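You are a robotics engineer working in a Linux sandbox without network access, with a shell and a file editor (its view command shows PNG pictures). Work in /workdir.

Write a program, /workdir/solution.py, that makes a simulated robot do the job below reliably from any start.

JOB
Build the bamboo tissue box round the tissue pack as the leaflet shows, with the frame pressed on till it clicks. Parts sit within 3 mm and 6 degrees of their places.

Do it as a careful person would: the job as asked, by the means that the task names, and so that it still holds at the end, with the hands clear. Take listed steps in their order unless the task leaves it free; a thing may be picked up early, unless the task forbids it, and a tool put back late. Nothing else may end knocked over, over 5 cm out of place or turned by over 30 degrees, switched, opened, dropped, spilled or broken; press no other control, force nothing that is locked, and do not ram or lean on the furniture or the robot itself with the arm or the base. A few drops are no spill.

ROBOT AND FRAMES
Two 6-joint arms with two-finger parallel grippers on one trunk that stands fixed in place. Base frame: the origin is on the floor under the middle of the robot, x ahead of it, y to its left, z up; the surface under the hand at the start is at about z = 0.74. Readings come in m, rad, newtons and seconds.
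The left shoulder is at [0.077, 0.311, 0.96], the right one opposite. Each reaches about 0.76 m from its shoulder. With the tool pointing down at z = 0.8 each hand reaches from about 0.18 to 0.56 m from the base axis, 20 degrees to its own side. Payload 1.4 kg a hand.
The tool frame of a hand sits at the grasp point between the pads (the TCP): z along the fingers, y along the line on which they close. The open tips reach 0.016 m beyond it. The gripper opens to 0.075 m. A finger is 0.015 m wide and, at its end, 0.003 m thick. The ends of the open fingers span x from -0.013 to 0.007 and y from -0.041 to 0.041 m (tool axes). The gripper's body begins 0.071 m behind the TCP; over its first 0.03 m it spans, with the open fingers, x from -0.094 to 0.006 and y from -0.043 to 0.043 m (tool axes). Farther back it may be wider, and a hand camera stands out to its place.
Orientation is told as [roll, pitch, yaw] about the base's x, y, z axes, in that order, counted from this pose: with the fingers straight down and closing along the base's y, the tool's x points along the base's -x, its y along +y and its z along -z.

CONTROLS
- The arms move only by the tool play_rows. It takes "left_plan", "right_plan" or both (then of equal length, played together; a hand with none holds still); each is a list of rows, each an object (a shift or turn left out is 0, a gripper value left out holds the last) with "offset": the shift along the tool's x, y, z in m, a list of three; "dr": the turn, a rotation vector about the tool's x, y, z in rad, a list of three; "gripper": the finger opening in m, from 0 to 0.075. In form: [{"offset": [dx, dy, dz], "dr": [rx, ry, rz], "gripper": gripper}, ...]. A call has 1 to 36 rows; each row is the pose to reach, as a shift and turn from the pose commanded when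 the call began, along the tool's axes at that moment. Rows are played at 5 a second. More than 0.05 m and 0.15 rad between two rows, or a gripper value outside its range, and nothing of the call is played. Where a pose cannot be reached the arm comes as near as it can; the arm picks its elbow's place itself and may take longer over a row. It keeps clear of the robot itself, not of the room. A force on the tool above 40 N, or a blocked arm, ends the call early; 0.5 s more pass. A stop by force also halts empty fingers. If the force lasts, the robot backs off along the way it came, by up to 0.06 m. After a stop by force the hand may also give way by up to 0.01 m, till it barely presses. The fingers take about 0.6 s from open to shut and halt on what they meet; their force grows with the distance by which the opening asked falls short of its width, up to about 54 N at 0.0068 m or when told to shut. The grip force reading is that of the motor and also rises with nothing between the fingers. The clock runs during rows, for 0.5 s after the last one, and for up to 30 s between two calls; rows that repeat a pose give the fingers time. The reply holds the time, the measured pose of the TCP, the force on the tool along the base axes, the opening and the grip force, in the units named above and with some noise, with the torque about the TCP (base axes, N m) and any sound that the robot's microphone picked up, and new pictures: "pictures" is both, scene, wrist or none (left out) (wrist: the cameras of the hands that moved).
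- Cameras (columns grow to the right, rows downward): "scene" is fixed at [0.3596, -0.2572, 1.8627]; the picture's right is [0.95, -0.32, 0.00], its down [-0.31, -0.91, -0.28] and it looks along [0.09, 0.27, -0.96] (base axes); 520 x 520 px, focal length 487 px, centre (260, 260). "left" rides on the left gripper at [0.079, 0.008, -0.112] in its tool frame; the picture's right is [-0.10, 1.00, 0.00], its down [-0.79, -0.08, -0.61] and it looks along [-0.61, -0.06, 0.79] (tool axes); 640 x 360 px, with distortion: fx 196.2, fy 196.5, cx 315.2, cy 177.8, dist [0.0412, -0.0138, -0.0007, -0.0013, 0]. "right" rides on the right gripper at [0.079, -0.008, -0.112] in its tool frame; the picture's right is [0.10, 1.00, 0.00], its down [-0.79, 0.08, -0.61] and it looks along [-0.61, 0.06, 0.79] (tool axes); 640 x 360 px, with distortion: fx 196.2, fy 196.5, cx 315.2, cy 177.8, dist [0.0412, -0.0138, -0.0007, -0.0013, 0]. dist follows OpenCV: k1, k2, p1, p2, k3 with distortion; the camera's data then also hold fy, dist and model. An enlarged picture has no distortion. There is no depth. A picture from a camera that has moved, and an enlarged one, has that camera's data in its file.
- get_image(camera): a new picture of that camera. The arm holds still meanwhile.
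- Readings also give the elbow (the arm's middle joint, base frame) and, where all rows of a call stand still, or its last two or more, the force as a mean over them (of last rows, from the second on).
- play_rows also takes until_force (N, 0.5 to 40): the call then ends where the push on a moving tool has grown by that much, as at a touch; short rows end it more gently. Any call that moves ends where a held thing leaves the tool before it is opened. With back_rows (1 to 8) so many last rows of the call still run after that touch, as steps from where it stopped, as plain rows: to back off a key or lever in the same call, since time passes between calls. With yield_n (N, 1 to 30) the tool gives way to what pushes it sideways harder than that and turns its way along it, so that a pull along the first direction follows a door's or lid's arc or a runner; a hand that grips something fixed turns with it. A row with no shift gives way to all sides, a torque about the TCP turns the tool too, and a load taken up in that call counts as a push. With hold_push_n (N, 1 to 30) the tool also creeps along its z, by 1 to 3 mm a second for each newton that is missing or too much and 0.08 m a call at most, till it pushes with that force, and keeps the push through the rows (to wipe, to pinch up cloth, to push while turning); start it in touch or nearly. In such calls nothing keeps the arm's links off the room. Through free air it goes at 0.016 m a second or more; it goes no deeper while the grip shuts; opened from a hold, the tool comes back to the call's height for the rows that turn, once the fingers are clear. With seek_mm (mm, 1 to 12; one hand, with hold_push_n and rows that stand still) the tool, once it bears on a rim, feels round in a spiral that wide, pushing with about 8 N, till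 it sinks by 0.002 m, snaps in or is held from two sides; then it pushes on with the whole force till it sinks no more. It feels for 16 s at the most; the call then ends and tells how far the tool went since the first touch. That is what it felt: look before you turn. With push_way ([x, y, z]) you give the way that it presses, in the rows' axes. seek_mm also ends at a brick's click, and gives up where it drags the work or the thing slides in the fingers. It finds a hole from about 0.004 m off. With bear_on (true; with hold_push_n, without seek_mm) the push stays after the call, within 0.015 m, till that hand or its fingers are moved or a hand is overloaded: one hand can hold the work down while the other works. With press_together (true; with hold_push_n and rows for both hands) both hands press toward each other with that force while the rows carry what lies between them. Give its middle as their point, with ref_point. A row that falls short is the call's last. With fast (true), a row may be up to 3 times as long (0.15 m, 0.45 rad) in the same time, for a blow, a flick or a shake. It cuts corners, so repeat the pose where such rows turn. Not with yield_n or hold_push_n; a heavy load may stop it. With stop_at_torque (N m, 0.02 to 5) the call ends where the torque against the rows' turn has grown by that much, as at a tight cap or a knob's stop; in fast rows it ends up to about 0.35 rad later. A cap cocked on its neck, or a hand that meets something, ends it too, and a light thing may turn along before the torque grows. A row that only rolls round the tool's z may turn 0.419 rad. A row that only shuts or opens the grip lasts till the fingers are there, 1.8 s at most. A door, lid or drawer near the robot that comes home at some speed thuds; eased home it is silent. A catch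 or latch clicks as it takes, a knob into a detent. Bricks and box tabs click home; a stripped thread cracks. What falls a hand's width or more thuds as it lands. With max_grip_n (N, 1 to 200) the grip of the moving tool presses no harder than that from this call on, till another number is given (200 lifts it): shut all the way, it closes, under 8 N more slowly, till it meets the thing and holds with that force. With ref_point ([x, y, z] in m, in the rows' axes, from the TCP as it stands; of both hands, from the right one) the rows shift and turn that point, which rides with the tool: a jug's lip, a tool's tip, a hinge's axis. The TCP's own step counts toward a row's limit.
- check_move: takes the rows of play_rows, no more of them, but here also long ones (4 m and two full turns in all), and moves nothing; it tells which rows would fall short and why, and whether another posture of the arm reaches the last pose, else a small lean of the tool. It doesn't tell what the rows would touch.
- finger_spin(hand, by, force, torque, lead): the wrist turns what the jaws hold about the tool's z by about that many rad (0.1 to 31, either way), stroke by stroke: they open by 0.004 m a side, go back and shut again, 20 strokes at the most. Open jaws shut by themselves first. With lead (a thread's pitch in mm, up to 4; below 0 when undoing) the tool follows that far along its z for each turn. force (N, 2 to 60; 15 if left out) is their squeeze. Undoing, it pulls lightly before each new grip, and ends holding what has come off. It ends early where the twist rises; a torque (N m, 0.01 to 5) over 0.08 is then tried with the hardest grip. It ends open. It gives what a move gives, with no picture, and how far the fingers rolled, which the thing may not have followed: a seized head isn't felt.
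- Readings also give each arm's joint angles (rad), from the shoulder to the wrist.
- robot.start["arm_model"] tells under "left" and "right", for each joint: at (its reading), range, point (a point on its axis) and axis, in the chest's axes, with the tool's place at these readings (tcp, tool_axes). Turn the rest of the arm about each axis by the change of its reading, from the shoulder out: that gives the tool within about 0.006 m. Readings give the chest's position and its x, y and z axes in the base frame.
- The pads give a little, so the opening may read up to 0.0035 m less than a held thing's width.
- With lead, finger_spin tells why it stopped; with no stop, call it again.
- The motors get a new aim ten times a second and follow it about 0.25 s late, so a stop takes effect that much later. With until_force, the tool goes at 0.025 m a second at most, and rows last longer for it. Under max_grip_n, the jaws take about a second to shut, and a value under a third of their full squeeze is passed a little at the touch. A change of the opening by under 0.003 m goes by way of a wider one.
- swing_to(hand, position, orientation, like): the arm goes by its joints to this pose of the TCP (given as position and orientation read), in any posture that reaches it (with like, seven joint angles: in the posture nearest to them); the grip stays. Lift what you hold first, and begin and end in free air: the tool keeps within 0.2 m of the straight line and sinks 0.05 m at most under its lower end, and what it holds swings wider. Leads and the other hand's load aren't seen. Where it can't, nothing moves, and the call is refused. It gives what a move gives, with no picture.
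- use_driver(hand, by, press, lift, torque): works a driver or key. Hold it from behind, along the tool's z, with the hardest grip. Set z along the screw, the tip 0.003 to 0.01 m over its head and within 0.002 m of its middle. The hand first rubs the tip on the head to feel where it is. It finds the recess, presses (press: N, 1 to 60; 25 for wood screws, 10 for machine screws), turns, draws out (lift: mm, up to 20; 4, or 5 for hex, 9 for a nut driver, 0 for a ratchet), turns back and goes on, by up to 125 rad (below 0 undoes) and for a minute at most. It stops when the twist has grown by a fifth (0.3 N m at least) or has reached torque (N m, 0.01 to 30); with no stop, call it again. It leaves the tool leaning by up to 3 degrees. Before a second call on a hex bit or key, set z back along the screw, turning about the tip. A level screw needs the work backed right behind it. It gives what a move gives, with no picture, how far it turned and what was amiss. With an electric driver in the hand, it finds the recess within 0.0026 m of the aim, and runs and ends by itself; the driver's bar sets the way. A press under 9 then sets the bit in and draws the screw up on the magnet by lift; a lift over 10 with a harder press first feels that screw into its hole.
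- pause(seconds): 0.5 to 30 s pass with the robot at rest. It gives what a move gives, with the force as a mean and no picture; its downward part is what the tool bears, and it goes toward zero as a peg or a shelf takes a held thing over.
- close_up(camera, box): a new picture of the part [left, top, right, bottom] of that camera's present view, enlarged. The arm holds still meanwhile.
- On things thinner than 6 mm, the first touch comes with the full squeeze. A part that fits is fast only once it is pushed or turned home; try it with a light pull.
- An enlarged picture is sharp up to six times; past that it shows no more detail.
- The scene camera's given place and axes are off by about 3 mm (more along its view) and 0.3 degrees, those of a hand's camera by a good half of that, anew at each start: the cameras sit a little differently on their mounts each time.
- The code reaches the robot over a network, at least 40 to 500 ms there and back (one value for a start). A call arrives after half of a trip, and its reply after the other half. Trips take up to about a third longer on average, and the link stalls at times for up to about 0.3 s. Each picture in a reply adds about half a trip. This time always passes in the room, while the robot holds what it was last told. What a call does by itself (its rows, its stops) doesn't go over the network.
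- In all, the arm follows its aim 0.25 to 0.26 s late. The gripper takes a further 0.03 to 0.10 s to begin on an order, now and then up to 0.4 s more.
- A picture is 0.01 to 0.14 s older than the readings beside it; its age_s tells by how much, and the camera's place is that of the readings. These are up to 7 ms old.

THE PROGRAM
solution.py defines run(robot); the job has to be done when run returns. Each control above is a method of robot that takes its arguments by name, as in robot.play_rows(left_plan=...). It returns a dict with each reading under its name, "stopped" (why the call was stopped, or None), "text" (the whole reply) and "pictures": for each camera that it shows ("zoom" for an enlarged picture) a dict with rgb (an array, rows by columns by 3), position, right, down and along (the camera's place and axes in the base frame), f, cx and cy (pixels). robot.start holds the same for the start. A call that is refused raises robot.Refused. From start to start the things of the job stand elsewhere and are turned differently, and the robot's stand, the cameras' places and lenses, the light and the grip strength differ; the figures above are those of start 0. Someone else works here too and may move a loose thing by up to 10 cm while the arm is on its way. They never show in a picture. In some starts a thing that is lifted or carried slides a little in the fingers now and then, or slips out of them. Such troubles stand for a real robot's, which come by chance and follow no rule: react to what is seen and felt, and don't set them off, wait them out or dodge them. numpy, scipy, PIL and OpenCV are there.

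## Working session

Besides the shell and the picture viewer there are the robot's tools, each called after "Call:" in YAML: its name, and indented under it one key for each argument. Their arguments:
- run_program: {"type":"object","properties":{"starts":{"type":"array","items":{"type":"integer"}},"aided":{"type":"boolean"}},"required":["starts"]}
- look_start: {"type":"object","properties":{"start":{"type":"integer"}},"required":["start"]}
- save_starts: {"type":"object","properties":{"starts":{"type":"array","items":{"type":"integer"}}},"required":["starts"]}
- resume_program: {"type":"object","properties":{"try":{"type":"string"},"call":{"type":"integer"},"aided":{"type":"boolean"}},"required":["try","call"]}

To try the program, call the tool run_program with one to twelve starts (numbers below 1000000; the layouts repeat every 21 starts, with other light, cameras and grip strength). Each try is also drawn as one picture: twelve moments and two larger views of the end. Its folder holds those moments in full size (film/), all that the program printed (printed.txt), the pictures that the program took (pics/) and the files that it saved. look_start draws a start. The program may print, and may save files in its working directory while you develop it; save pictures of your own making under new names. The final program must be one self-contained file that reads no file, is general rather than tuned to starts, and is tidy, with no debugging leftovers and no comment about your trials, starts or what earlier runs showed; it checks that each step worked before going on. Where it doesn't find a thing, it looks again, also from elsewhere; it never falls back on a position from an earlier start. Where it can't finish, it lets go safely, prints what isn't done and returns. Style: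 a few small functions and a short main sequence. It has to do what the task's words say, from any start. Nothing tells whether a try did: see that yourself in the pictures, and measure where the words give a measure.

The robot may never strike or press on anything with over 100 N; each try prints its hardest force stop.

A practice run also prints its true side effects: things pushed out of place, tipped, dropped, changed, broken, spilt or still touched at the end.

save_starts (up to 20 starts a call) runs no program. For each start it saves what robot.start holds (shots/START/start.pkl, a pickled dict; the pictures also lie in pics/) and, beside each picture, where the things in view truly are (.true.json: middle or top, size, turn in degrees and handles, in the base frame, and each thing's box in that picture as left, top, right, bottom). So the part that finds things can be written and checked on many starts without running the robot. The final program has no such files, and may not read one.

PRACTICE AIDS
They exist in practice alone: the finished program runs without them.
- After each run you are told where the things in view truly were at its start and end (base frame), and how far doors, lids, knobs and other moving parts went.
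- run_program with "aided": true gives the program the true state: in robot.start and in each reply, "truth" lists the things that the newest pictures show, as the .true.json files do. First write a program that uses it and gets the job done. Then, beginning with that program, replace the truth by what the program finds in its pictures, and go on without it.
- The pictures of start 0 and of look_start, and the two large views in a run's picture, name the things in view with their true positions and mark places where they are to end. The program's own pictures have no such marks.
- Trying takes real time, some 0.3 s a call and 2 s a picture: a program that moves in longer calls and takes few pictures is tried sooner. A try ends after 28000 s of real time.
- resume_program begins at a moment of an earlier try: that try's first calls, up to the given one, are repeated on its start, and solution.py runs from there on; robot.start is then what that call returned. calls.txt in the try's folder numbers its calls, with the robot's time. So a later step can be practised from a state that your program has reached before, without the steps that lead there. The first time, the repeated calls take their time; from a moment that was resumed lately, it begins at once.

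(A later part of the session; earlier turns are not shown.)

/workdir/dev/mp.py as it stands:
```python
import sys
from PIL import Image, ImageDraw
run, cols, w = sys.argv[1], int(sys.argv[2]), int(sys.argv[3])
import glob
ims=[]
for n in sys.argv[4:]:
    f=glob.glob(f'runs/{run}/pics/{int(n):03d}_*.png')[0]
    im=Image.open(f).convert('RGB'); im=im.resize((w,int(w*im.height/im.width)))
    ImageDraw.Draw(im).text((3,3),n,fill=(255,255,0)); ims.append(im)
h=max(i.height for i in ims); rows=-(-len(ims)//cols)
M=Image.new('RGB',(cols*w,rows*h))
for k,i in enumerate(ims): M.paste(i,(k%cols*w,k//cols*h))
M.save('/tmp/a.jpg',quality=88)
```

```bash
cd /workdir; cat src/h_build.py src/z_run.py
```

```text
# ---------------------------------------------------------------- the leaflet's steps

# For each kind of part, in the leaflet's order: its places on the board, each with the poses that fill it.
PLACES = {
    "pack": [[flat(0, 0, 0.016, k * math.pi) for k in (0, 1)]],
    "post": [[flat(x / 1000, y / 1000, 0.016, k * math.pi / 2)] for k, (x, y) in enumerate(CORNERS)],
    "plate": [[flat(0, 0, 0.066, k * math.pi) for k in (0, 1)]],
    "short panel": [[flat(x, 0, 0.016, k * math.pi / 2) for k in (1, 3)] for x in (-0.064, 0.064)],
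    "long panel": [[flat(0, y, 0.016, k * math.pi) for k in (0, 1)] for y in (-0.049, 0.049)],
    "frame": [[flat(0, 0, 0.091, k * math.pi) for k in (0, 1)]],
    "lid": [[flat(0, 0, 0.097, k * math.pi) for k in (0, 1)]],
}
RAILS = ((0, 0.0495, 0.012), (0, -0.0495, 0.012), (0.0645, 0, 0.012), (-0.0645, 0, 0.012))
LOOKOUTS = ((0.28, -0.05), (0.42, 0.1), (0.54, 0.4))


class Builder:
    def __init__(self, robot):
        self.robot, self.bench, self.overhead = robot, Bench(), Overhead(robot)
        self.arms = [Arm(robot, self.bench, hand) for hand in SIDE]
        self.planner = Planner(self.bench, self.arms)
        self.homes, self.lost, self.rails = {}, [], list(RAILS)

    @property
    def board(self):
        return self.bench.all("board")[0]

    @property
    def loads(self):
        return [arm.load for arm in self.arms if arm.load]

    def use(self, arm):
        for other in self.arms:
            if other is not arm and not other.parked:
                other.park()
        return arm

    def cameras(self):
        """The cameras in the order in which they are tried, each once the arms are placed for it."""
        for place in ("back", "aside"):
            for arm in self.arms:
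                arm.park(place)
            yield self.overhead
        for arm, (x, tilt) in itertools.product([arm for arm in self.arms if not arm.load], LOOKOUTS):
            self.calibrate(arm)
            self.use(arm).travel(above(arm, tool_at((x, 0.22 * SIDE[arm.hand], TABLE), tilt=tilt), 0.24))
            yield arm

    def find_fallen(self, body):
        """Looks for a fallen part where it is thought to be, in the seats that it may have dropped into, then anywhere."""
        others, quarters = self.bench.without(body), range(4 if body.kind == "post" else 1)
        seats = [turned(at, k) for at in self.open_places(body.kind) for k in quarters]
        homes = self.planner.spots(body) if body.kind in HOLDERS else []
        guesses = ([body.pose], seats, homes, askew(body, seats + homes) if body.kind == "post" else [])
        return (any(find_at(self.overhead, body, poses, others) for poses in guesses if poses)
                or body.kind not in PANELS and find_anywhere(self.overhead, body, others))

    def take_stock(self):
        fallen = [body for body in self.bench.bodies if body.fallen]
        missing = [kind for kind in LOOSE if not any(body.base or body in self.loads + fallen for body in self.bench.all(kind))]
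        for camera in self.cameras():
            missing = self.bench.survey(camera, missing)
            if camera is self.overhead:
                fallen = [body for body in fallen if not self.find_fallen(body)]
                missing += [body.kind for body in fallen if body.kind in LOOSE]
                fallen = self.lost = [body for body in fallen if body.kind not in LOOSE]
            print("SURVEY missing", missing, [body.kind for body in fallen])  # DEBUG
            if not missing and not (fallen and camera is self.overhead):
                return
        unknown = [kind for kind in missing if not self.bench.all(kind)]
        if unknown:
            raise Trouble("not found: " + ", ".join(unknown))

    def calibrate(self, arm):
        if len(arm.shots) < 3:
            self.use(arm).calibrate()

    def find_kit(self):
        if not self.bench.bodies:
            self.take_stock()
        for arm in self.arms:
            self.calibrate(arm)

    def put_aside(self, move):
        body = self.use(move.arm).load
        if body.kind in HOLDERS and upright(move.place):
            seat(move.arm, move.place, self.bench.all(HOLDERS[body.kind])[0])
        else:
            set_down(move.arm, move.place)

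    def put_down(self, body):
        takes = self.planner.holds(body)
        move = next(filter(None, (self.planner.carry(body, [spot], takes) for spot in self.planner.spots(body))), None)
        if move is None:
            raise Trouble(f"no spot is free for the {body.kind}")
        self.put_aside(move)

    def take(self, body, move):
        if self.use(move.arm).load is not body:
            pick(body, move)

    def slide(self, holder, shifts):
        """Tows a stand or a rack by the first of these shifts that an arm can manage; tells whether there was one."""
        move = self.planner.tow(holder, shifts)
        if move:
            print("TOW", holder.kind, move.arm.hand, mm(gap_between(move.place, holder.pose))[:2])  # DEBUG
            self.homes.setdefault(holder, holder.pose)
            self.use(move.arm)
            tow(holder, move)
        return move is not None

    def pull(self, body, laden=None):
        """Draws a part nearer with bare fingers, or with what a laden arm holds; tells whether there was a way."""
        pull = self.planner.pull(body, laden and Rake(laden, laden.load, laden.grip))
        if pull:
            print("RAKE" if laden else "PULL", pull.arm.hand, pull.stroke * 1000, round(math.acos(min(1, -pull.tool[2, 2])), 2))  # DEBUG
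            self.use(pull.arm)
            if not drag(body, pull):
                print("TROUBLE pulled astray")  # DEBUG
                self.take_stock()
        return pull is not None

    def draw_near(self, body):
        """Tows the holder of a part that is out of reach, drags the part, or takes up another to rake it in with."""
        if body.base and self.slide(body.base, self.planner.nearer(body)) or body.kind in LOOSE and self.pull(body):
            return
        part, move = self.planner.borrow(body) if body.kind in LOOSE else (None, None)
        if part is None:
            raise Trouble(f"no hand can get at the {body.kind}")
        print("RAKE with", part.kind, round(float(move.cost), 2))  # DEBUG
        self.take(part, move)
        self.pull(body, move.arm)

    def stand_up(self, body):
        """Takes a lying post a step toward its stand, or tows the stand off if the fingers have no room."""
        move, stand = self.planner.stand_up(body) if body.kind == "post" else None, self.bench.all("stand")[0]
        if move:
            print("STANDUP", move.arm.hand, round(float(move.cost), 2), upright(move.place), round(float((body.pose @ move.grasp.tool)[2, 2]), 2))  # DEBUG
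            self.take(body, move)
            self.put_aside(move)
        elif body.kind != "post" or self.planner.holds(body) or not self.slide(stand, self.planner.freeing(body, stand)):
            raise Trouble(f"the {body.kind} has fallen over and cannot be set up")

    def fetch(self, body, places):
        """Gets a part into a hand, held so that it can go to one of the places."""
        for _ in range(14):
            laden = next((arm for arm in self.arms if arm.load not in (None, body)), None)
            if laden:
                if not (body.kind in LOOSE and self.planner.remote(body) and self.pull(body, laden)):
                    self.put_down(laden.load)
                continue
            takes = self.planner.holds(body)
            if takes[0].grasp.lying if takes else not upright(body.pose):
                self.stand_up(body)
                continue
            move = self.planner.carry(body, places(), takes)
            if move and body in self.loads:
                return move
            easy, racked = move and move.cost < EASY, body.base and body.kind in PANELS
            if racked and not easy and self.slide(body.base, self.planner.handier(body, places())):
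                continue
            staged = None if easy or move and racked else self.planner.stage(body, places(), 0.5 * move.cost if move else 2 * EASY, takes)
            print("PLAN", body.kind, *[m and (m.arm.hand, round(float(m.cost), 2), m.grasp.tool[:3, 3] * 1000, round(math.acos(min(1, -m.grasp.tool[2, 2])), 2)) for m in (move, staged)])  # DEBUG
            if staged or move:
                self.take(body, staged or move)
                if staged:
                    self.put_aside(staged)
            elif takes and takes[0].cost < EASY:
                break
            else:
                self.draw_near(body)
        raise Trouble(f"no grasp brings the {body.kind} to its place")

    def clear_site(self):
        self.planner.choose_site()
        for body in self.bench.all("pack", "plate", "frame", "lid"):
            if body in self.loads or body.fallen and body.pose[2, 3] > TABLE + 0.005 or self.planner.on_site(body):
                places = [self.planner.site @ at for at in PLACES[body.kind][0]]
                move = self.planner.stage(body, places, EASY, self.planner.holds(body))
                if move is None:
                    raise Trouble(f"no spot is free for the {body.kind}")
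                print("CLEAR", body.kind, move.place[:2, 3])  # DEBUG
                self.take(body, move)
                self.put_aside(move)

    def lay_board(self):
        if not any(body.kind in ("board", *HOLDERS) for body in self.loads):
            self.clear_site()
        self.put_aside(self.fetch(self.board, lambda: [turned(self.planner.site, k) for k in (0, 2)]))

    def open_places(self, kind):
        filled = [inv(self.board.pose) @ body.pose for body in self.bench.all(kind) if body.base is self.board]
        return [self.board.pose @ at for place in PLACES.get(kind, ()) for at in place
                if all(norm(at[:3, 3] - other[:3, 3]) > 0.02 for other in filled)]

    def ease(self, body):
        """Ranks parts: one in a hand or out of its holder goes first, or last if it has not been found or cannot be grasped."""
        takes = [] if body in self.lost else self.planner.holds(body)
        if not body.base:
            return -2 if body in self.loads else -1 if takes else math.inf
        move = self.planner.carry(body, self.open_places(body.kind), takes)
        return move.cost if move else 99

    def fell_home(self, body):
        """Whether a fallen part has dropped into one of its places, as seen from near."""
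        at = min(self.open_places(body.kind), key=lambda at: norm(gap_between(body.pose, at) / SETTLED))
        takes, place = self.planner.holds(body), inv(self.board.pose) @ at
        if takes and norm(gap_between(body.pose, at) / SETTLED) < 8:
            hover(self.use(takes[0].arm), body, takes[0].grasp.tool, takes[0].grasp.gap)
            print("HOME?", body.kind, mm(gap_between(body.pose, self.board.pose @ place)))  # DEBUG
            if in_place(body, self.board.pose @ place):
                body.pose, body.base, body.fallen = self.board.pose @ place, self.board, False
        return body.base is self.board

    def fit(self, kind):
        """Fits one more part of a kind, the easiest one."""
        print("=====", kind)  # DEBUG
        body = min((body for body in self.bench.all(kind) if body.base is not self.board), key=self.ease)
        if body.fallen and self.fell_home(body):
            return
        fetch = functools.partial(self.fetch, body, lambda: self.open_places(kind))
        for part in self.bench.all("plate", "frame", "lid") if kind in HOLDERS else ():
            if self.planner.remote(part):
                self.pull(part, fetch().arm)
        move = fetch()
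        move.arm.heard = ""
        seat(self.use(move.arm), move.place, self.board)

    def click_frame(self):
        """Presses on the frame's rails in turn till it has been heard to click."""
        frame = self.bench.all("frame")[0]
        place = min(PLACES["frame"][0], key=lambda at: norm(gap_between(self.board.pose @ at, frame.pose)))
        while not any(sound in arm.heard for arm in self.arms for sound in ("snap", "click")):
            if not self.rails:
                raise Trouble("the frame does not click")
            holds = [on_tips(np.array(self.rails[0]), tool_at((0, 0, 0), k * math.pi / 2)) for k in range(4)]
            arm, hold = max(itertools.product(self.arms, holds), key=lambda pair: pair[0].room(frame.pose @ pair[1]))
            print("PRESS", self.rails[0])  # DEBUG
            press(self.use(arm), frame, hold)
            del self.rails[0]
        frame.pose = self.board.pose @ place

    def put_back_holders(self):
        for holder, home in 3 * list(self.homes.items()):
            shift = home[:3, 3] - holder.pose[:3, 3]
            if norm(shift) > 0.02 and not self.slide(holder, (shift * share for share in (1, 0.9, 0.8, 0.7, 0.6))):
                raise Trouble(f"the {holder.kind} cannot be pushed back")

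    def attempt(self, step):
        """Does a step; after trouble it takes stock and tries again."""
        troubles = []
        while len(troubles) < 7 and not any(troubles.count(trouble) > 3 for trouble in troubles):
            try:
                if troubles:
                    self.take_stock()
                return step()
            except (Trouble, self.robot.Refused) as trouble:
                print("TROUBLE", trouble)  # DEBUG
                troubles.append(str(trouble))
        raise Trouble(troubles[-1])

    def withdraw(self):
        """Puts down what is still in a hand and takes both hands clear."""
        for arm in [arm for arm in self.arms if arm.load]:
            with contextlib.suppress(Trouble):
                self.put_down(arm.load)
            if arm.load:
                let_go(arm)
        self.use(None)


def run(robot):
    builder = Builder(robot)
    steps = [("find the kit", builder.find_kit), ("lay the floor board", builder.lay_board)]
    steps += [(f"fit the {kind}" if len(places) == 1 else f"fit {kind} {k + 1} of {len(places)}", functools.partial(builder.fit, kind))
              for kind, places in PLACES.items() for k in range(len(places))]
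    steps.insert(-1, ("press the frame home", builder.click_frame))
    try:
        while steps:
            builder.attempt(steps[0][1])
            del steps[0]
    except Trouble as trouble:
        print(f"Stopped, as {trouble}. Not done: {', '.join(name for name, _ in steps)}.")
    for step in (builder.withdraw, builder.put_back_holders, builder.withdraw):
        try:
            builder.attempt(step)
        except Trouble as trouble:
            print(f"Not tidied up, as {trouble}.")
```

```bash
cd /workdir; python3 dev/mp.py 050_start432 3 520 106 109 116 120 123 129 141 145 150; cat src/e_arm.py
```

```text
# ---------------------------------------------------------------- an arm that learns where its hand truly is

CRUISE = TABLE + 0.128
PLATFORM = np.array([0.17, 0.48, 0.865])
AIRSPACE = np.array([(0.17, -0.6), (0.82, 0.6)])
WIDE_OPEN = 0.075
ERROR_SPREAD = np.r_[[0.025] * 3, [0.05] * 3, [0.012] * 3, 0.006, 0.015, 0.002, [0.002] * 3, [0.008] * 3]
MODEL_NOISE = np.diag([0.0013] * 3 + [0.006] * 3) ** 2
OUTERMOST = np.vstack([HOUSING, blades(WIDE_OPEN)])
OUTERMOST = OUTERMOST[ConvexHull(OUTERMOST).vertices]
STICKING = np.array([0.0007] * 3 + [0.002] * 3)
IN_HAND = np.array([0.0006, 0.0003, 0.0004, 0.006, 0.012, 0.006])
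SLID, PUSHED = np.array([0.004, 0.0003, 0.004, 0.006, 0.06, 0.006]), np.array([0.012, 0.012, 0, 0, 0, 0.15])
PARKS = {"back": (0.01, 0.58, 0.97), "aside": (0.19, 0.67, 0.95), "laden": (0.29, 0.47, 0.93)}


def read_pose(reply, hand):
    return pose(reply[hand + "_position"], Rotation.from_euler("xyz", reply[hand + "_orientation"]).as_matrix() @ DOWN)


def tool_at(position, yaw=0.0, tilt=0.0, lean=0.0):
    """A tool pose from fingers-down: tilted about the closing line, leant across it, then turned."""
    return pose(position, rot(Z * yaw) @ rot(X * lean) @ rot(-Y * tilt) @ DOWN)


def in_platform(points):
    return (np.abs(points) < PLATFORM).all(axis=1).any()


def joint_steps(*stops):
    """Evenly spaced joint angles by way of these, without the first and the last."""
    legs = [(a, b, math.ceil((np.abs(b - a).max() + np.abs(b - a).sum()) / 0.24)) for a, b in zip(stops, stops[1:])]
    return [q for a, b, count in legs for q in np.linspace(a, b, count + 1)[1:]][:-1]


class Arm:
    """Poses given to an arm are true ones; it converts them with a model of its errors fitted to its pictures."""

    def __init__(self, robot, bench, hand):
        self.robot, self.bench, self.hand = robot, bench, hand
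        self.reading = self.command = read_pose(robot.start, hand)
        self.lens = robot.start["pictures"][hand]
        self.mount = inv(self.reading) @ camera_pose(self.lens)
        self.gap, self.force, self.heard = WIDE_OPEN, np.zeros(3), ""
        self.load, self.grasp, self.grip, self.first_grip = None, None, None, None
        self.lag, self.adrift, self.parked, self.view = np.zeros(6), True, None, None
        self.shots, self.residue, self.covariance = [], np.zeros(6), np.diag(ERROR_SPREAD ** 2)
        self.set_errors(np.zeros(len(ERROR_SPREAD)))

    # the model: offsets of the joints, a shift that the joints share, a lean of the shoulder, an offset of the tool

    def set_errors(self, errors):
        shoulder = pose(SHOULDER[self.hand])
        self.errors = errors
        self.root = shoulder @ pose(matrix=rot(errors[9:12])) @ inv(shoulder)
        self.end = nudged(np.eye(4), errors[12:])

    def model(self, q):
        """The tool's pose at these readings, and how it changes with the errors."""
        shares = joint_shares(self.hand, q)
        tool, points, axes = chain(self.hand, q + self.errors[:6] + shares @ self.errors[6:9])
        tool = self.root @ tool @ self.end
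        joints = twists(tool, apply(self.root, points), axes @ self.root[:3, :3].T)
        own_axes = np.kron(np.eye(2), tool[:3, :3].T)
        return tool, np.vstack([joints, shares.T @ joints, twists(tool, SHOULDER[self.hand], np.eye(3)), own_axes]).T

    def learn(self, reading, tool, noise):
        q = inverse(self.hand, reading)[0]
        self.shots.append((q, tool, inv(MODEL_NOISE + noise)))
        for _ in range(2):
            information, pull = np.diag(ERROR_SPREAD ** -2.0), -self.errors / ERROR_SPREAD ** 2
            for angles, seen, weight in self.shots:
                expected, rates = self.model(angles)
                information = information + rates.T @ weight @ rates
                pull = pull + rates.T @ weight @ gap_between(seen, expected)
            self.covariance = inv(information)
            self.set_errors(self.errors + self.covariance @ pull)
        self.residue = gap_between(tool, self.model(q)[0])

    def true(self, reading):
        return nudged(self.model(inverse(self.hand, reading)[0])[0], self.residue)

    @property
    def tool(self):
        return self.true(self.reading)

    def joints(self, tool, rounds=0):
        """The readings for a tool pose, refined in rounds, and the room left: in rad at the joints' ends, in dm of reach."""
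        bare, shift = inv(self.root) @ nudged(tool, -self.residue) @ inv(self.end), self.errors[6:9]
        out = tool[:3, 3] - SHOULDER[self.hand]
        gain = shift[:2] @ out[:2] / norm(out[:2])
        q, spare = inverse(self.hand, shifted(bare, -shift), abs(gain))
        q = q - self.errors[:6]
        for _ in range(rounds):
            q = inverse(self.hand, bare, abs(gain) - gain)[0] - self.errors[:6] - joint_shares(self.hand, q) @ shift
        return q, min((q - Q_LOW).min(), (Q_HIGH - q).min(), 10 * (spare - 0.001))

    def room(self, tool):
        """The room left at a pose; none if the hand would meet the platform or the arm's own foot."""
        q, room = self.joints(tool)
        if room < -0.02 or tool[0, 3] > 0.38:
            return room
        points = apply(forward(self.hand, q), OUTERMOST)
        foot = norm(points[:, :2] - SHOULDER[self.hand][:2], axis=1) < 0.09
        return -1.0 if foot.any() or in_platform(points) else room

    # free space

    def fits(self, tool, gap, relief):
        """Whether the hand and the forearm keep clear of the things, and the fingers of the platform, at this pose."""
        if not (relief.clears(apply(tool, blades(gap))) and relief.clears(apply(tool, HOUSING), wide=True)):
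            return False
        if tool[0, 3] < 0.33 and in_platform(apply(forward(self.hand, self.joints(tool)[0]), blades(gap))):
            return False
        elbow, wrist, hand = chain(self.hand, inverse(self.hand, tool)[0])[1][2:5]
        spine = np.vstack([np.linspace(wrist, hand, 4), np.linspace(wrist, (wrist + elbow) / 2, 6)])
        return relief.clears((spine[:, None] + LINK).reshape(-1, 3), wide=True)

    def within_reach(self, tool, room=0.03):
        """This pose, drawn toward the shoulder or away from it as far as needed."""
        inward = (SHOULDER[self.hand] - tool[:3, 3]) * (1, 1, 0)
        inward *= math.copysign(1 / norm(inward), norm(inward) - 0.38)
        return next((t for t in (shifted(tool, inward * d) for d in np.arange(0, 0.2, 0.005)) if self.room(t) > room), None)

    def way_up(self, tool, cargo, righting=0.0):
        """Poses that raise the hand, and these points riding with it, above everything on the table; each may right it by a share."""
        rise = CRUISE - apply(tool, np.vstack([OUTERMOST, cargo]))[:, 2].min()
        poses = [tool]
        for _ in range(math.ceil(rise / 0.015)):
            poses.append(self.within_reach(nudged(poses[-1], np.r_[Z * 0.015, righting * np.cross(Z, poses[-1][:3, 2])]), 0.0))
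            if poses[-1] is None:
                return None
        return poses

    def route(self, start, end):
        """The joint angles between two postures; a broad load is taken round the other things rather than over them."""
        if not (self.load and self.load.kind in LOOSE):
            return joint_steps(start, end)
        heights, outline = Relief(self.bench.without(self.load)).wide - TABLE, apply(self.grip, hull_points(self.load.kind))

        def cost(steps):
            points = np.array([apply(forward(self.hand, q), outline) for q in [*steps, end]])
            outside = (points[..., :2] < AIRSPACE[0]) | (points[..., :2] > AIRSPACE[1])
            return (1 + 50 * heights[tuple(cells(points).T)].max(axis=0) + 20 * outside.any(axis=(1, 2))).sum()

        middle = forward(self.hand, (start + end) / 2 * (0, 1, 1, 1, 1, 1))
        tools = [shifted(middle, X * outward) for outward in np.arange(-0.2, 0.21, 0.05)]
        stretches = [self.joints(tool)[0] for tool in tools if self.room(tool) > 0.1]
        bearings = np.arange(min(start[0], end[0]) - 0.3, max(start[0], end[0]) + 0.4, 0.15)
        detours = [joint_steps(start, np.r_[bearing, q[1:]], end) for q in stretches for bearing in bearings]
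        return min([joint_steps(start, end)] + detours, key=cost)

    def cargo(self):
        return apply(self.grip, np.vstack(self.load.shape.corners)) if self.load else np.zeros((0, 3))

    # moving

    def note(self, reply):
        self.reading, self.gap = read_pose(reply, self.hand), reply[self.hand + "_finger_gap"]
        self.force = np.array(reply.get(self.hand + "_mean force", reply[self.hand + "_force"]))
        self.heard += " ".join(line for line in reply["text"].splitlines() if line.startswith("heard"))
        if self.load:
            self.load.pose = self.tool @ self.grip
        return reply

    def closed_on(self, grasp):
        return max(0.001, grasp.width - 0.006) < self.gap < grasp.width + 0.004

    def check_hold(self):
        if self.load and not self.closed_on(self.grasp):
            body, self.load = self.load, None
            self.bench.drop(body)
            self.set_gap(self.grasp.gap)
            raise Trouble(f"the {body.kind} slipped out")

    def play(self, readings, gap=None, **options):
        """Plays poses as they are read; tells why it stopped, if it did."""
        self.parked = None
        for first in range(0, len(readings), 36):
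            way = [self.command] + readings[first:first + 36]
            steps = [inv(self.command) @ reading for reading in way[1:]]
            rows = [{"offset": step[:3, 3].tolist(), "dr": rotvec(step).tolist()} for step in steps]
            if gap is not None:
                rows[0]["gripper"] = float(gap)
            reply = self.note(self.robot.play_rows(**{self.hand + "_plan": rows}, **options))
            self.command = way[-1]
            if "is now the measured one" in reply["text"]:
                self.command, self.adrift = self.reading, True
            elif reply["stopped"] or "out of reach" in reply["text"]:
                passed = [t for pair in zip(way, way[1:]) for t in between(*pair, 0.0005, 0.005)]
                self.command, self.adrift = min(passed, key=lambda t: norm(gap_between(t, self.reading) / STICKING)), True
            self.check_hold()
            if reply["stopped"]:
                return reply["stopped"]
        return None

    def follow(self, poses, pace=0.04, rest=0, gap=None, **options):
        readings = [self.command]
        for tool in poses:
            q, room = self.joints(tool, 4)
            if room < -0.1:
                raise Trouble("the way is out of reach")
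            readings += between(readings[-1], forward(self.hand, np.clip(q, Q_LOW, Q_HIGH)), pace, 0.14)
        return self.play(readings[1:] + readings[-1:] * rest, gap, **options)

    def line(self, goal, pace=0.02, **options):
        return self.follow(between(self.true(self.command), goal, pace), **options)

    def note_lag(self):
        """Notes, in free air, how far the hand hangs off its command, leaving out what is mere sticking."""
        lag = gap_between(self.true(self.command), self.tool)
        self.lag = lag - np.clip(lag, -STICKING, STICKING)

    def steer(self, goal, pace=0.004, **options):
        return self.line(nudged(goal, self.lag), pace, **options)

    def feel(self, goal, force):
        """Steers on till something holds the hand; a stop from which it gets on again was mere friction."""
        for _ in range(4):
            start = self.reading
            if not self.steer(goal, until_force=force):
                return True
            if norm(self.reading[:3, 3] - start[:3, 3]) < 0.002:
                break
        return False

    def set_gap(self, gap, **options):
        self.play([self.command], gap, **options)

    def settle(self, reading):
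        """Commands a pose outright, in free air, so that the command is known again."""
        angles = Rotation.from_matrix(reading[:3, :3] @ DOWN).as_euler("xyz")
        self.note(self.robot.swing_to(hand=self.hand, position=reading[:3, 3].tolist(), orientation=angles.tolist()))
        self.command, self.adrift = reading, False

    def travel(self, goal, gap=None):
        """Goes up, across above everything, and down to the goal."""
        tool, cargo = self.true(self.command), self.cargo()
        up, down = (self.way_up(end, cargo) or self.way_up(end, cargo, 0.08) for end in (tool, goal))
        if not (up and down):
            raise Trouble("no way up")
        start, end = self.joints(up[-1], 4)[0], self.joints(down[-1], 4)[0]
        across = [nudged(self.model(q)[0], self.residue) for q in self.route(start, end)]
        across = [(self.way_up(tool, cargo) or [tool])[-1] for tool in across]
        rise, onward = up[2::2] + up[-1:], across + down[-1:] + down[-3:0:-2] + [goal, goal]
        if gap is None or len(up) == 1:
            stopped = self.follow(rise + onward, gap=gap)
        else:
            stopped = self.follow(rise) or self.follow(onward, gap=gap)
        if stopped:
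            raise Trouble(stopped)
        if self.adrift:
            self.settle(self.command)
        self.note_lag()

    def park(self, place="back"):
        position = np.array(PARKS["laden" if self.load else place]) * (1, SIDE[self.hand], 1)
        out = position - SHOULDER[self.hand]
        if self.parked != place:
            self.travel(tool_at(position, math.atan2(out[1], out[0])))
            self.parked = place

    # looking

    def overview(self):
        return self.picture(apply(self.tool @ self.mount, [Z]), 640)

    def picture(self, points, least=160):
        """An enlarged view of these points, taken at rest."""
        self.note(self.robot.pause(seconds=0.5))
        self.check_hold()
        local = apply(inv(self.tool @ self.mount), points)
        pixels = self.lens["f"] * local[:, :2] / np.maximum(local[:, 2:], 0.02) + (self.lens["cx"], self.lens["cy"])
        box = box_round(np.vstack([pixels - 20, pixels + 20]), np.array([640, 360]), least, 16 / 9)
        picture = self.robot.close_up(camera=self.hand, box=box)["pictures"]["zoom"]
        self.given = inv(self.reading) @ camera_pose(picture)  # DEBUG
        return View(picture, self.tool @ self.mount)

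    def find_fingers(self):
        """Finds where the camera sits on the hand, from the fingertips in its picture."""
        view = self.picture(apply(self.tool, [(0, -0.045, 0.01), (0, 0.045, 0.01)]), 150)
        hand = gripper(self.tool, WIDE_OPEN)
        fit = Fit(view, hand, [Freedom(hand, self.tool, (0.0025, 0.0025, 0.0025, 0, 0, 0))])
        print("fingers", self.hand, round(fit.support(*hand), 2), fit.amount * 2.5, mm(gap_between(self.given, self.mount)))  # DEBUG
        if fit.support(*hand) < 0.6:
            return False
        offset = inv(self.tool) @ fit.motions()[0] @ self.tool
        self.mount = inv(offset) @ self.mount
        self.shots = [(q, seen @ offset, weight) for q, seen, weight in self.shots]
        return True

    def fit(self, view, things, focus, doubt, loose):
        """Fits the things and the part in hand; the first freedom stands for the error in the hand's own pose."""
        tool, held = self.tool, [self.load] if self.load else []
        freedoms = [Freedom(things, pose(tool[:3, 3]), doubt)]
        freedoms += [Freedom(self.bench.group(body), body.pose, loose.get(body, slack(body))) for body in things]
        freedoms += [Freedom(held, tool, loose.get(body, IN_HAND)) for body in held]
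        return Fit(view, things + held + gripper(tool, self.gap), freedoms, [body for body in focus if body.kind in PANELS])

    def look(self, *focus, loose=(), least=320):
        """Fits the things in view to a picture of the focus; tells whether each of the focus was found."""
        view = self.picture(np.vstack([body.points() for body in focus]), least)
        tool, rates, loose = self.tool, self.model(inverse(self.hand, self.reading)[0])[1], dict(loose)
        in_view = [body.base or body for body in self.bench.bodies if body in focus or view.inside(view.project(body.points()), -30).any()]
        things = [body for body in self.bench.without(self.load) if (body.base or body) in in_view]
        things.sort(key=lambda body: body.base is not None)
        doubt = np.linalg.cholesky(rates @ self.covariance @ rates.T + MODEL_NOISE)
        if self.load:
            self.load.pose = tool @ self.first_grip
        fit = self.fit(view, things, focus, doubt, loose)
        for body in [body for body in focus if not body.base and not body.fallen and body not in loose]:
            group = self.bench.group(body)
            for spread, enough in ((SLID, 1.0), (3 * SLID, 0.55)) if body is self.load else ((PUSHED, 0.8),):
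                if fit.support(*group) > enough:
                    break
                wider = {**loose, body: spread}
                other = self.fit(view, things, focus, doubt, wider)
                print("   wide", body.kind, round(fit.support(*group), 2), round(other.support(*group), 2), round(other.score - fit.score, 1), mm(gap_between(inv(tool) @ other.pose_of(body), inv(tool) @ body.pose)))  # DEBUG
                risen = body is self.load and body.kind not in PANELS and other.pose_of(body)[2, 3] > fit.pose_of(body)[2, 3]
                if other.support(*group) > fit.support(*group) + (0.3 if risen else 0.1) and other.score > fit.score + 3:
                    print("SHIFTED", body.kind)  # DEBUG
                    fit, loose = other, wider
        record(self, fit, focus)  # DEBUG
        needed = [0.3 if body is self.load else 0.62 if loose.get(body) is PUSHED else 0.45 for body in focus]
        if any(fit.support(*self.bench.group(body)) < share for body, share in zip(focus, needed)):
            return False
        back = inv(fit.motions()[0])
        found = [body for body in things if body in focus or not body.base and fit.support(*self.bench.group(body)) > 0.45]
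        for body, at in [(body, back @ fit.pose_of(body)) for body in found]:
            self.bench.shift(body, at)
            if body.fallen and body in focus:
                self.bench.rest(body, body.points().mean(axis=0) - view.camera[:3, 3])
        if things:
            self.learn(self.reading, back @ tool, doubt @ inv(fit.information)[:6, :6] @ doubt.T)
        if self.load:
            self.grip = inv(tool) @ fit.pose_of(self.load)
            self.first_grip = self.grip if self.load in loose else self.first_grip
            self.load.pose = self.tool @ self.grip
        self.view, view.camera = view, self.tool @ self.mount
        return True

    def calibrate(self):
        """Looks at the nearest things in several postures."""
        shoulder, fingers = SHOULDER[self.hand], False
        things = self.bench.all("stand", "rack", "board", "frame") or self.bench.bodies
        things = sorted(things, key=lambda body: norm(body.pose[:3, 3] - shoulder))[:2]
        postures = ((0, 0, 0), (1.4, 0, 0), (1.2, 0.2, -0.4), (0, 0.4, 0), (-1.4, 0, 0), (0.3, 0, 0), (-0.6, 0.2, 0))
        for (roll, tilt, lean), thing in zip(postures, itertools.cycle(things)):
            way = thing.pose[:3, 3] - shoulder
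            tool = tool_at((0, 0, 0), math.atan2(way[1], way[0]) + roll * SIDE[self.hand], tilt, lean * SIDE[self.hand])
            camera = tool @ self.mount
            aim = camera[:3, 3] + camera[:3, 2] * (camera[2, 3] + 0.17) / -camera[2, 2]
            tool = shifted(tool, thing.pose[:3, 3] - aim)
            tool = self.within_reach(shifted(tool, X * max(0.0, 0.22 - tool[0, 3])), 0.15)
            if tool is None:
                continue
            self.travel(tool, gap=WIDE_OPEN)
            fingers = fingers or self.find_fingers()
            self.look(thing, least=480)
            if fingers and len(self.shots) >= 5:
                return
        if len(self.shots) < 3:
            raise Trouble(f"the {self.hand} hand's camera does not find the kit")
```

View /tmp/a.jpg

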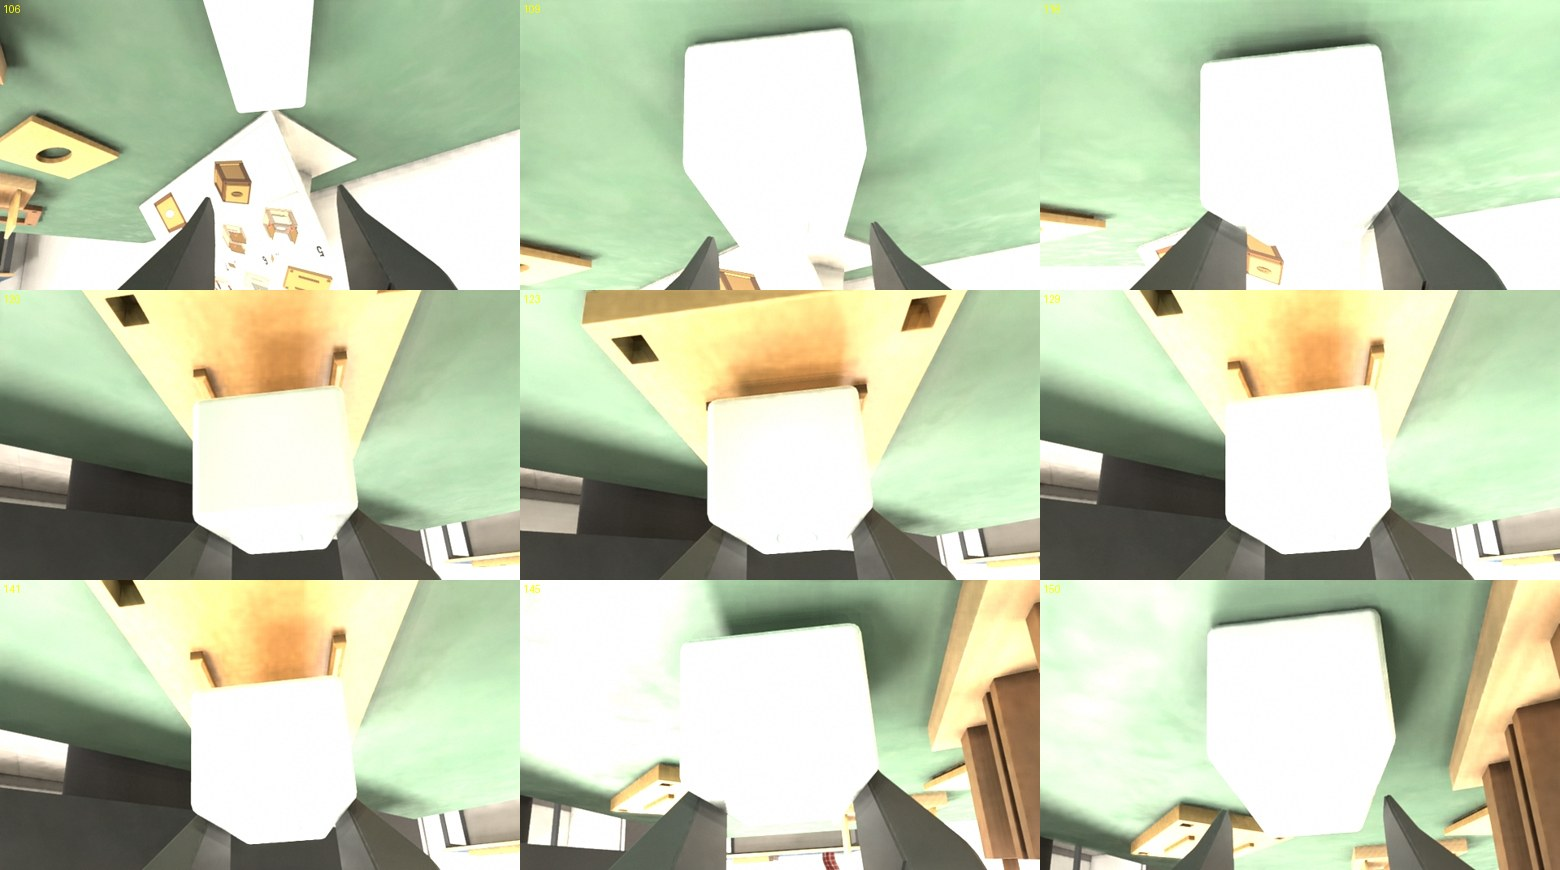

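```bash
cd /workdir; cat build.sh final.sh; ls dev | tr '\n' ' '; cat dev/e22.py | head -60
```

```text
#!/bin/bash
# usage: build.sh [experiment]
cd /workdir; cat src/[a-y]_*.py ${1:-src/z_run.py} dev/dbg.py > solution.py; python3 -m py_compile solution.py
#!/bin/bash
# tidy build
cd /workdir; cat src/[a-z]_*.py | grep -v '# DEBUG$' > solution.py; python3 -m py_compile solution.py && python3 dev/lint.py solution.py
b1.py b2.py b3.py cal1.pkl cal1.py cal2.py cal3.py cal4.py cal5.py cal6.py cal7.py col.py dbg.py dims.py e1.py e10.py e11.py e12.py e13.py e14.py e15.py e16.py e17.py e18.py e19.py e2.py e20.py e21.py e22.py e3.py e4.py e5.py e6.py e7.py e8.py e9.py ends.json fallen.py fing.py fing2.py fing3.py fing4.py gripgeo.py inhand.py keep layouts.py lib.py lint.py margins.py mock.py mockall.sh mockr.py mont.py mp.py pulls.py reach.py rec.py rec.sh rec2.py replay.py s_panel.py show.sh solution_034.py solution_041.py solution_047.py solution_048.py solution_050.py src_bak10 src_bak11 src_bak12 src_bak13 src_bak14 src_bak15 src_bak16 src_bak17 src_bak18 src_bak8 src_bak9 sub.py sum.sh t_arm.py t_bias.py t_col.py t_ends.py t_ends2.py t_ends3.py t_ends4.py t_ends5.py t_fall2.py t_fall3.py t_fall4.py t_fall5.py t_fall6.py t_fallen.py t_far.py t_fit.py t_gro.py t_gro2.py t_gro3.py t_gro4.py t_kin.py t_lean.py t_lid.py t_lying.py t_ov.py t_pack.py t_pack2.py t_panel.py t_plan.py t_site.py t_slid.py t_surv.py t_tow.py tab.py tries.py v_cls.py v_corner.py v_pfit.py v_strip.py 

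def run(robot):
    builder = Builder(robot)
    steps = [("find the kit", builder.find_kit), ("lay the floor board", builder.lay_board)]
    steps += [(f"fit the {kind}" if len(places) == 1 else f"fit {kind} {k + 1} of {len(places)}", functools.partial(builder.fit, kind))
              for kind, places in PLACES.items() for k in range(len(places))]
    steps.insert(-1, ("press the frame home", builder.click_frame))
    try:
        while steps:
            builder.attempt(steps[0][1])
            del steps[0]
    except Trouble as trouble:
        print(f"Stopped, as {trouble}. Not done: {', '.join(name for name, _ in steps)}.")
    for step in (builder.withdraw, builder.put_back_holders, builder.withdraw):
        try:
            builder.attempt(step)
        except Trouble as trouble:
            print(f"Not tidied up, as {trouble}.")

_play=Arm.play; RNG=[None]; DONE=set(); VIEWS=[]; NF=[0]
def play(self,readings,gap=None,**o):
    b=self.load
    if b and b.kind in LOOSE and len(readings)>14 and id(b) not in DONE and b.pose[2,3]<TABLE+.05 and RNG[0].random()<.8:
        DONE.add(id(b))
        k=int(RNG[0].integers(3,len(readings)-1)); print('DROP',b.kind,k,len(readings))
        if k>=35: _play(self,readings[:20]); readings=readings[20:]; k-=20
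        k=min(k,35)
        steps=[inv(self.command)@r for r in readings[:k+1]]
        rows=[{"offset":s[:3,3].tolist(),"dr":rotvec(s).tolist()} for s in steps]; rows[k]['gripper']=float(self.grasp.gap)
        self.note(self.robot.play_rows(**{self.hand+'_plan':rows})); self.command=readings[k]
        body,self.load=self.load,None; self.bench.drop(body)
        raise Trouble(f"the {body.kind} was dropped")
    return _play(self,readings,gap,**o)
Arm.play=play
_pic=Overhead.picture
def pic(self,points):
    v=_pic(self,points); VIEWS.append(v); return v
Overhead.picture=pic
_ff=Builder.find_fallen
def ff(self,body):
    del VIEWS[:]; before=[(b.kind,b.pose,b.base.kind if b.base else None,b.fallen,b is body) for b in self.bench.bodies]
    r=_ff(self,body)
    T=[t for t in self.truth0 or () if KIND.get(t['name'])==body.kind]
    if body.kind in LOOSE and T:
        tr=T[0]; self.overhead.picture(np.array(tr['centre'])+.11*np.array([X,-X,Y,-Y])); NF[0]+=1
        print('FALL',NF[0],body.kind,r,'true',np.array(tr['centre'])*1000,'tilt',tr['tilt'],'err',(apply(body.pose,hull_points(body.kind)).mean(0)-tr['centre'])*1000//1)
        pk=lambda v:dict(rgb=v.rgb,f=v.f,centre=v.centre,camera=v.camera)
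        pickle.dump(dict(bodies=before,truth=tr,first=pk(self.overhead.first),view=pk(self.overhead.view),zooms=[pk(v) for v in VIEWS]),open(f'fall{NF[0]:02d}.pkl','wb'))
    return r
Builder.find_fallen=ff
_ov=Overhead.overview
def ov(self):
    v=_ov(self); Builder.truth0=self.robot.truth; return v
Overhead.overview=ov
_run0=run
def run(robot):
    RNG[0]=np.random.default_rng(int(robot.start['pictures']['scene']['rgb'].astype(np.int64).sum()))
    _run0(robot)
```

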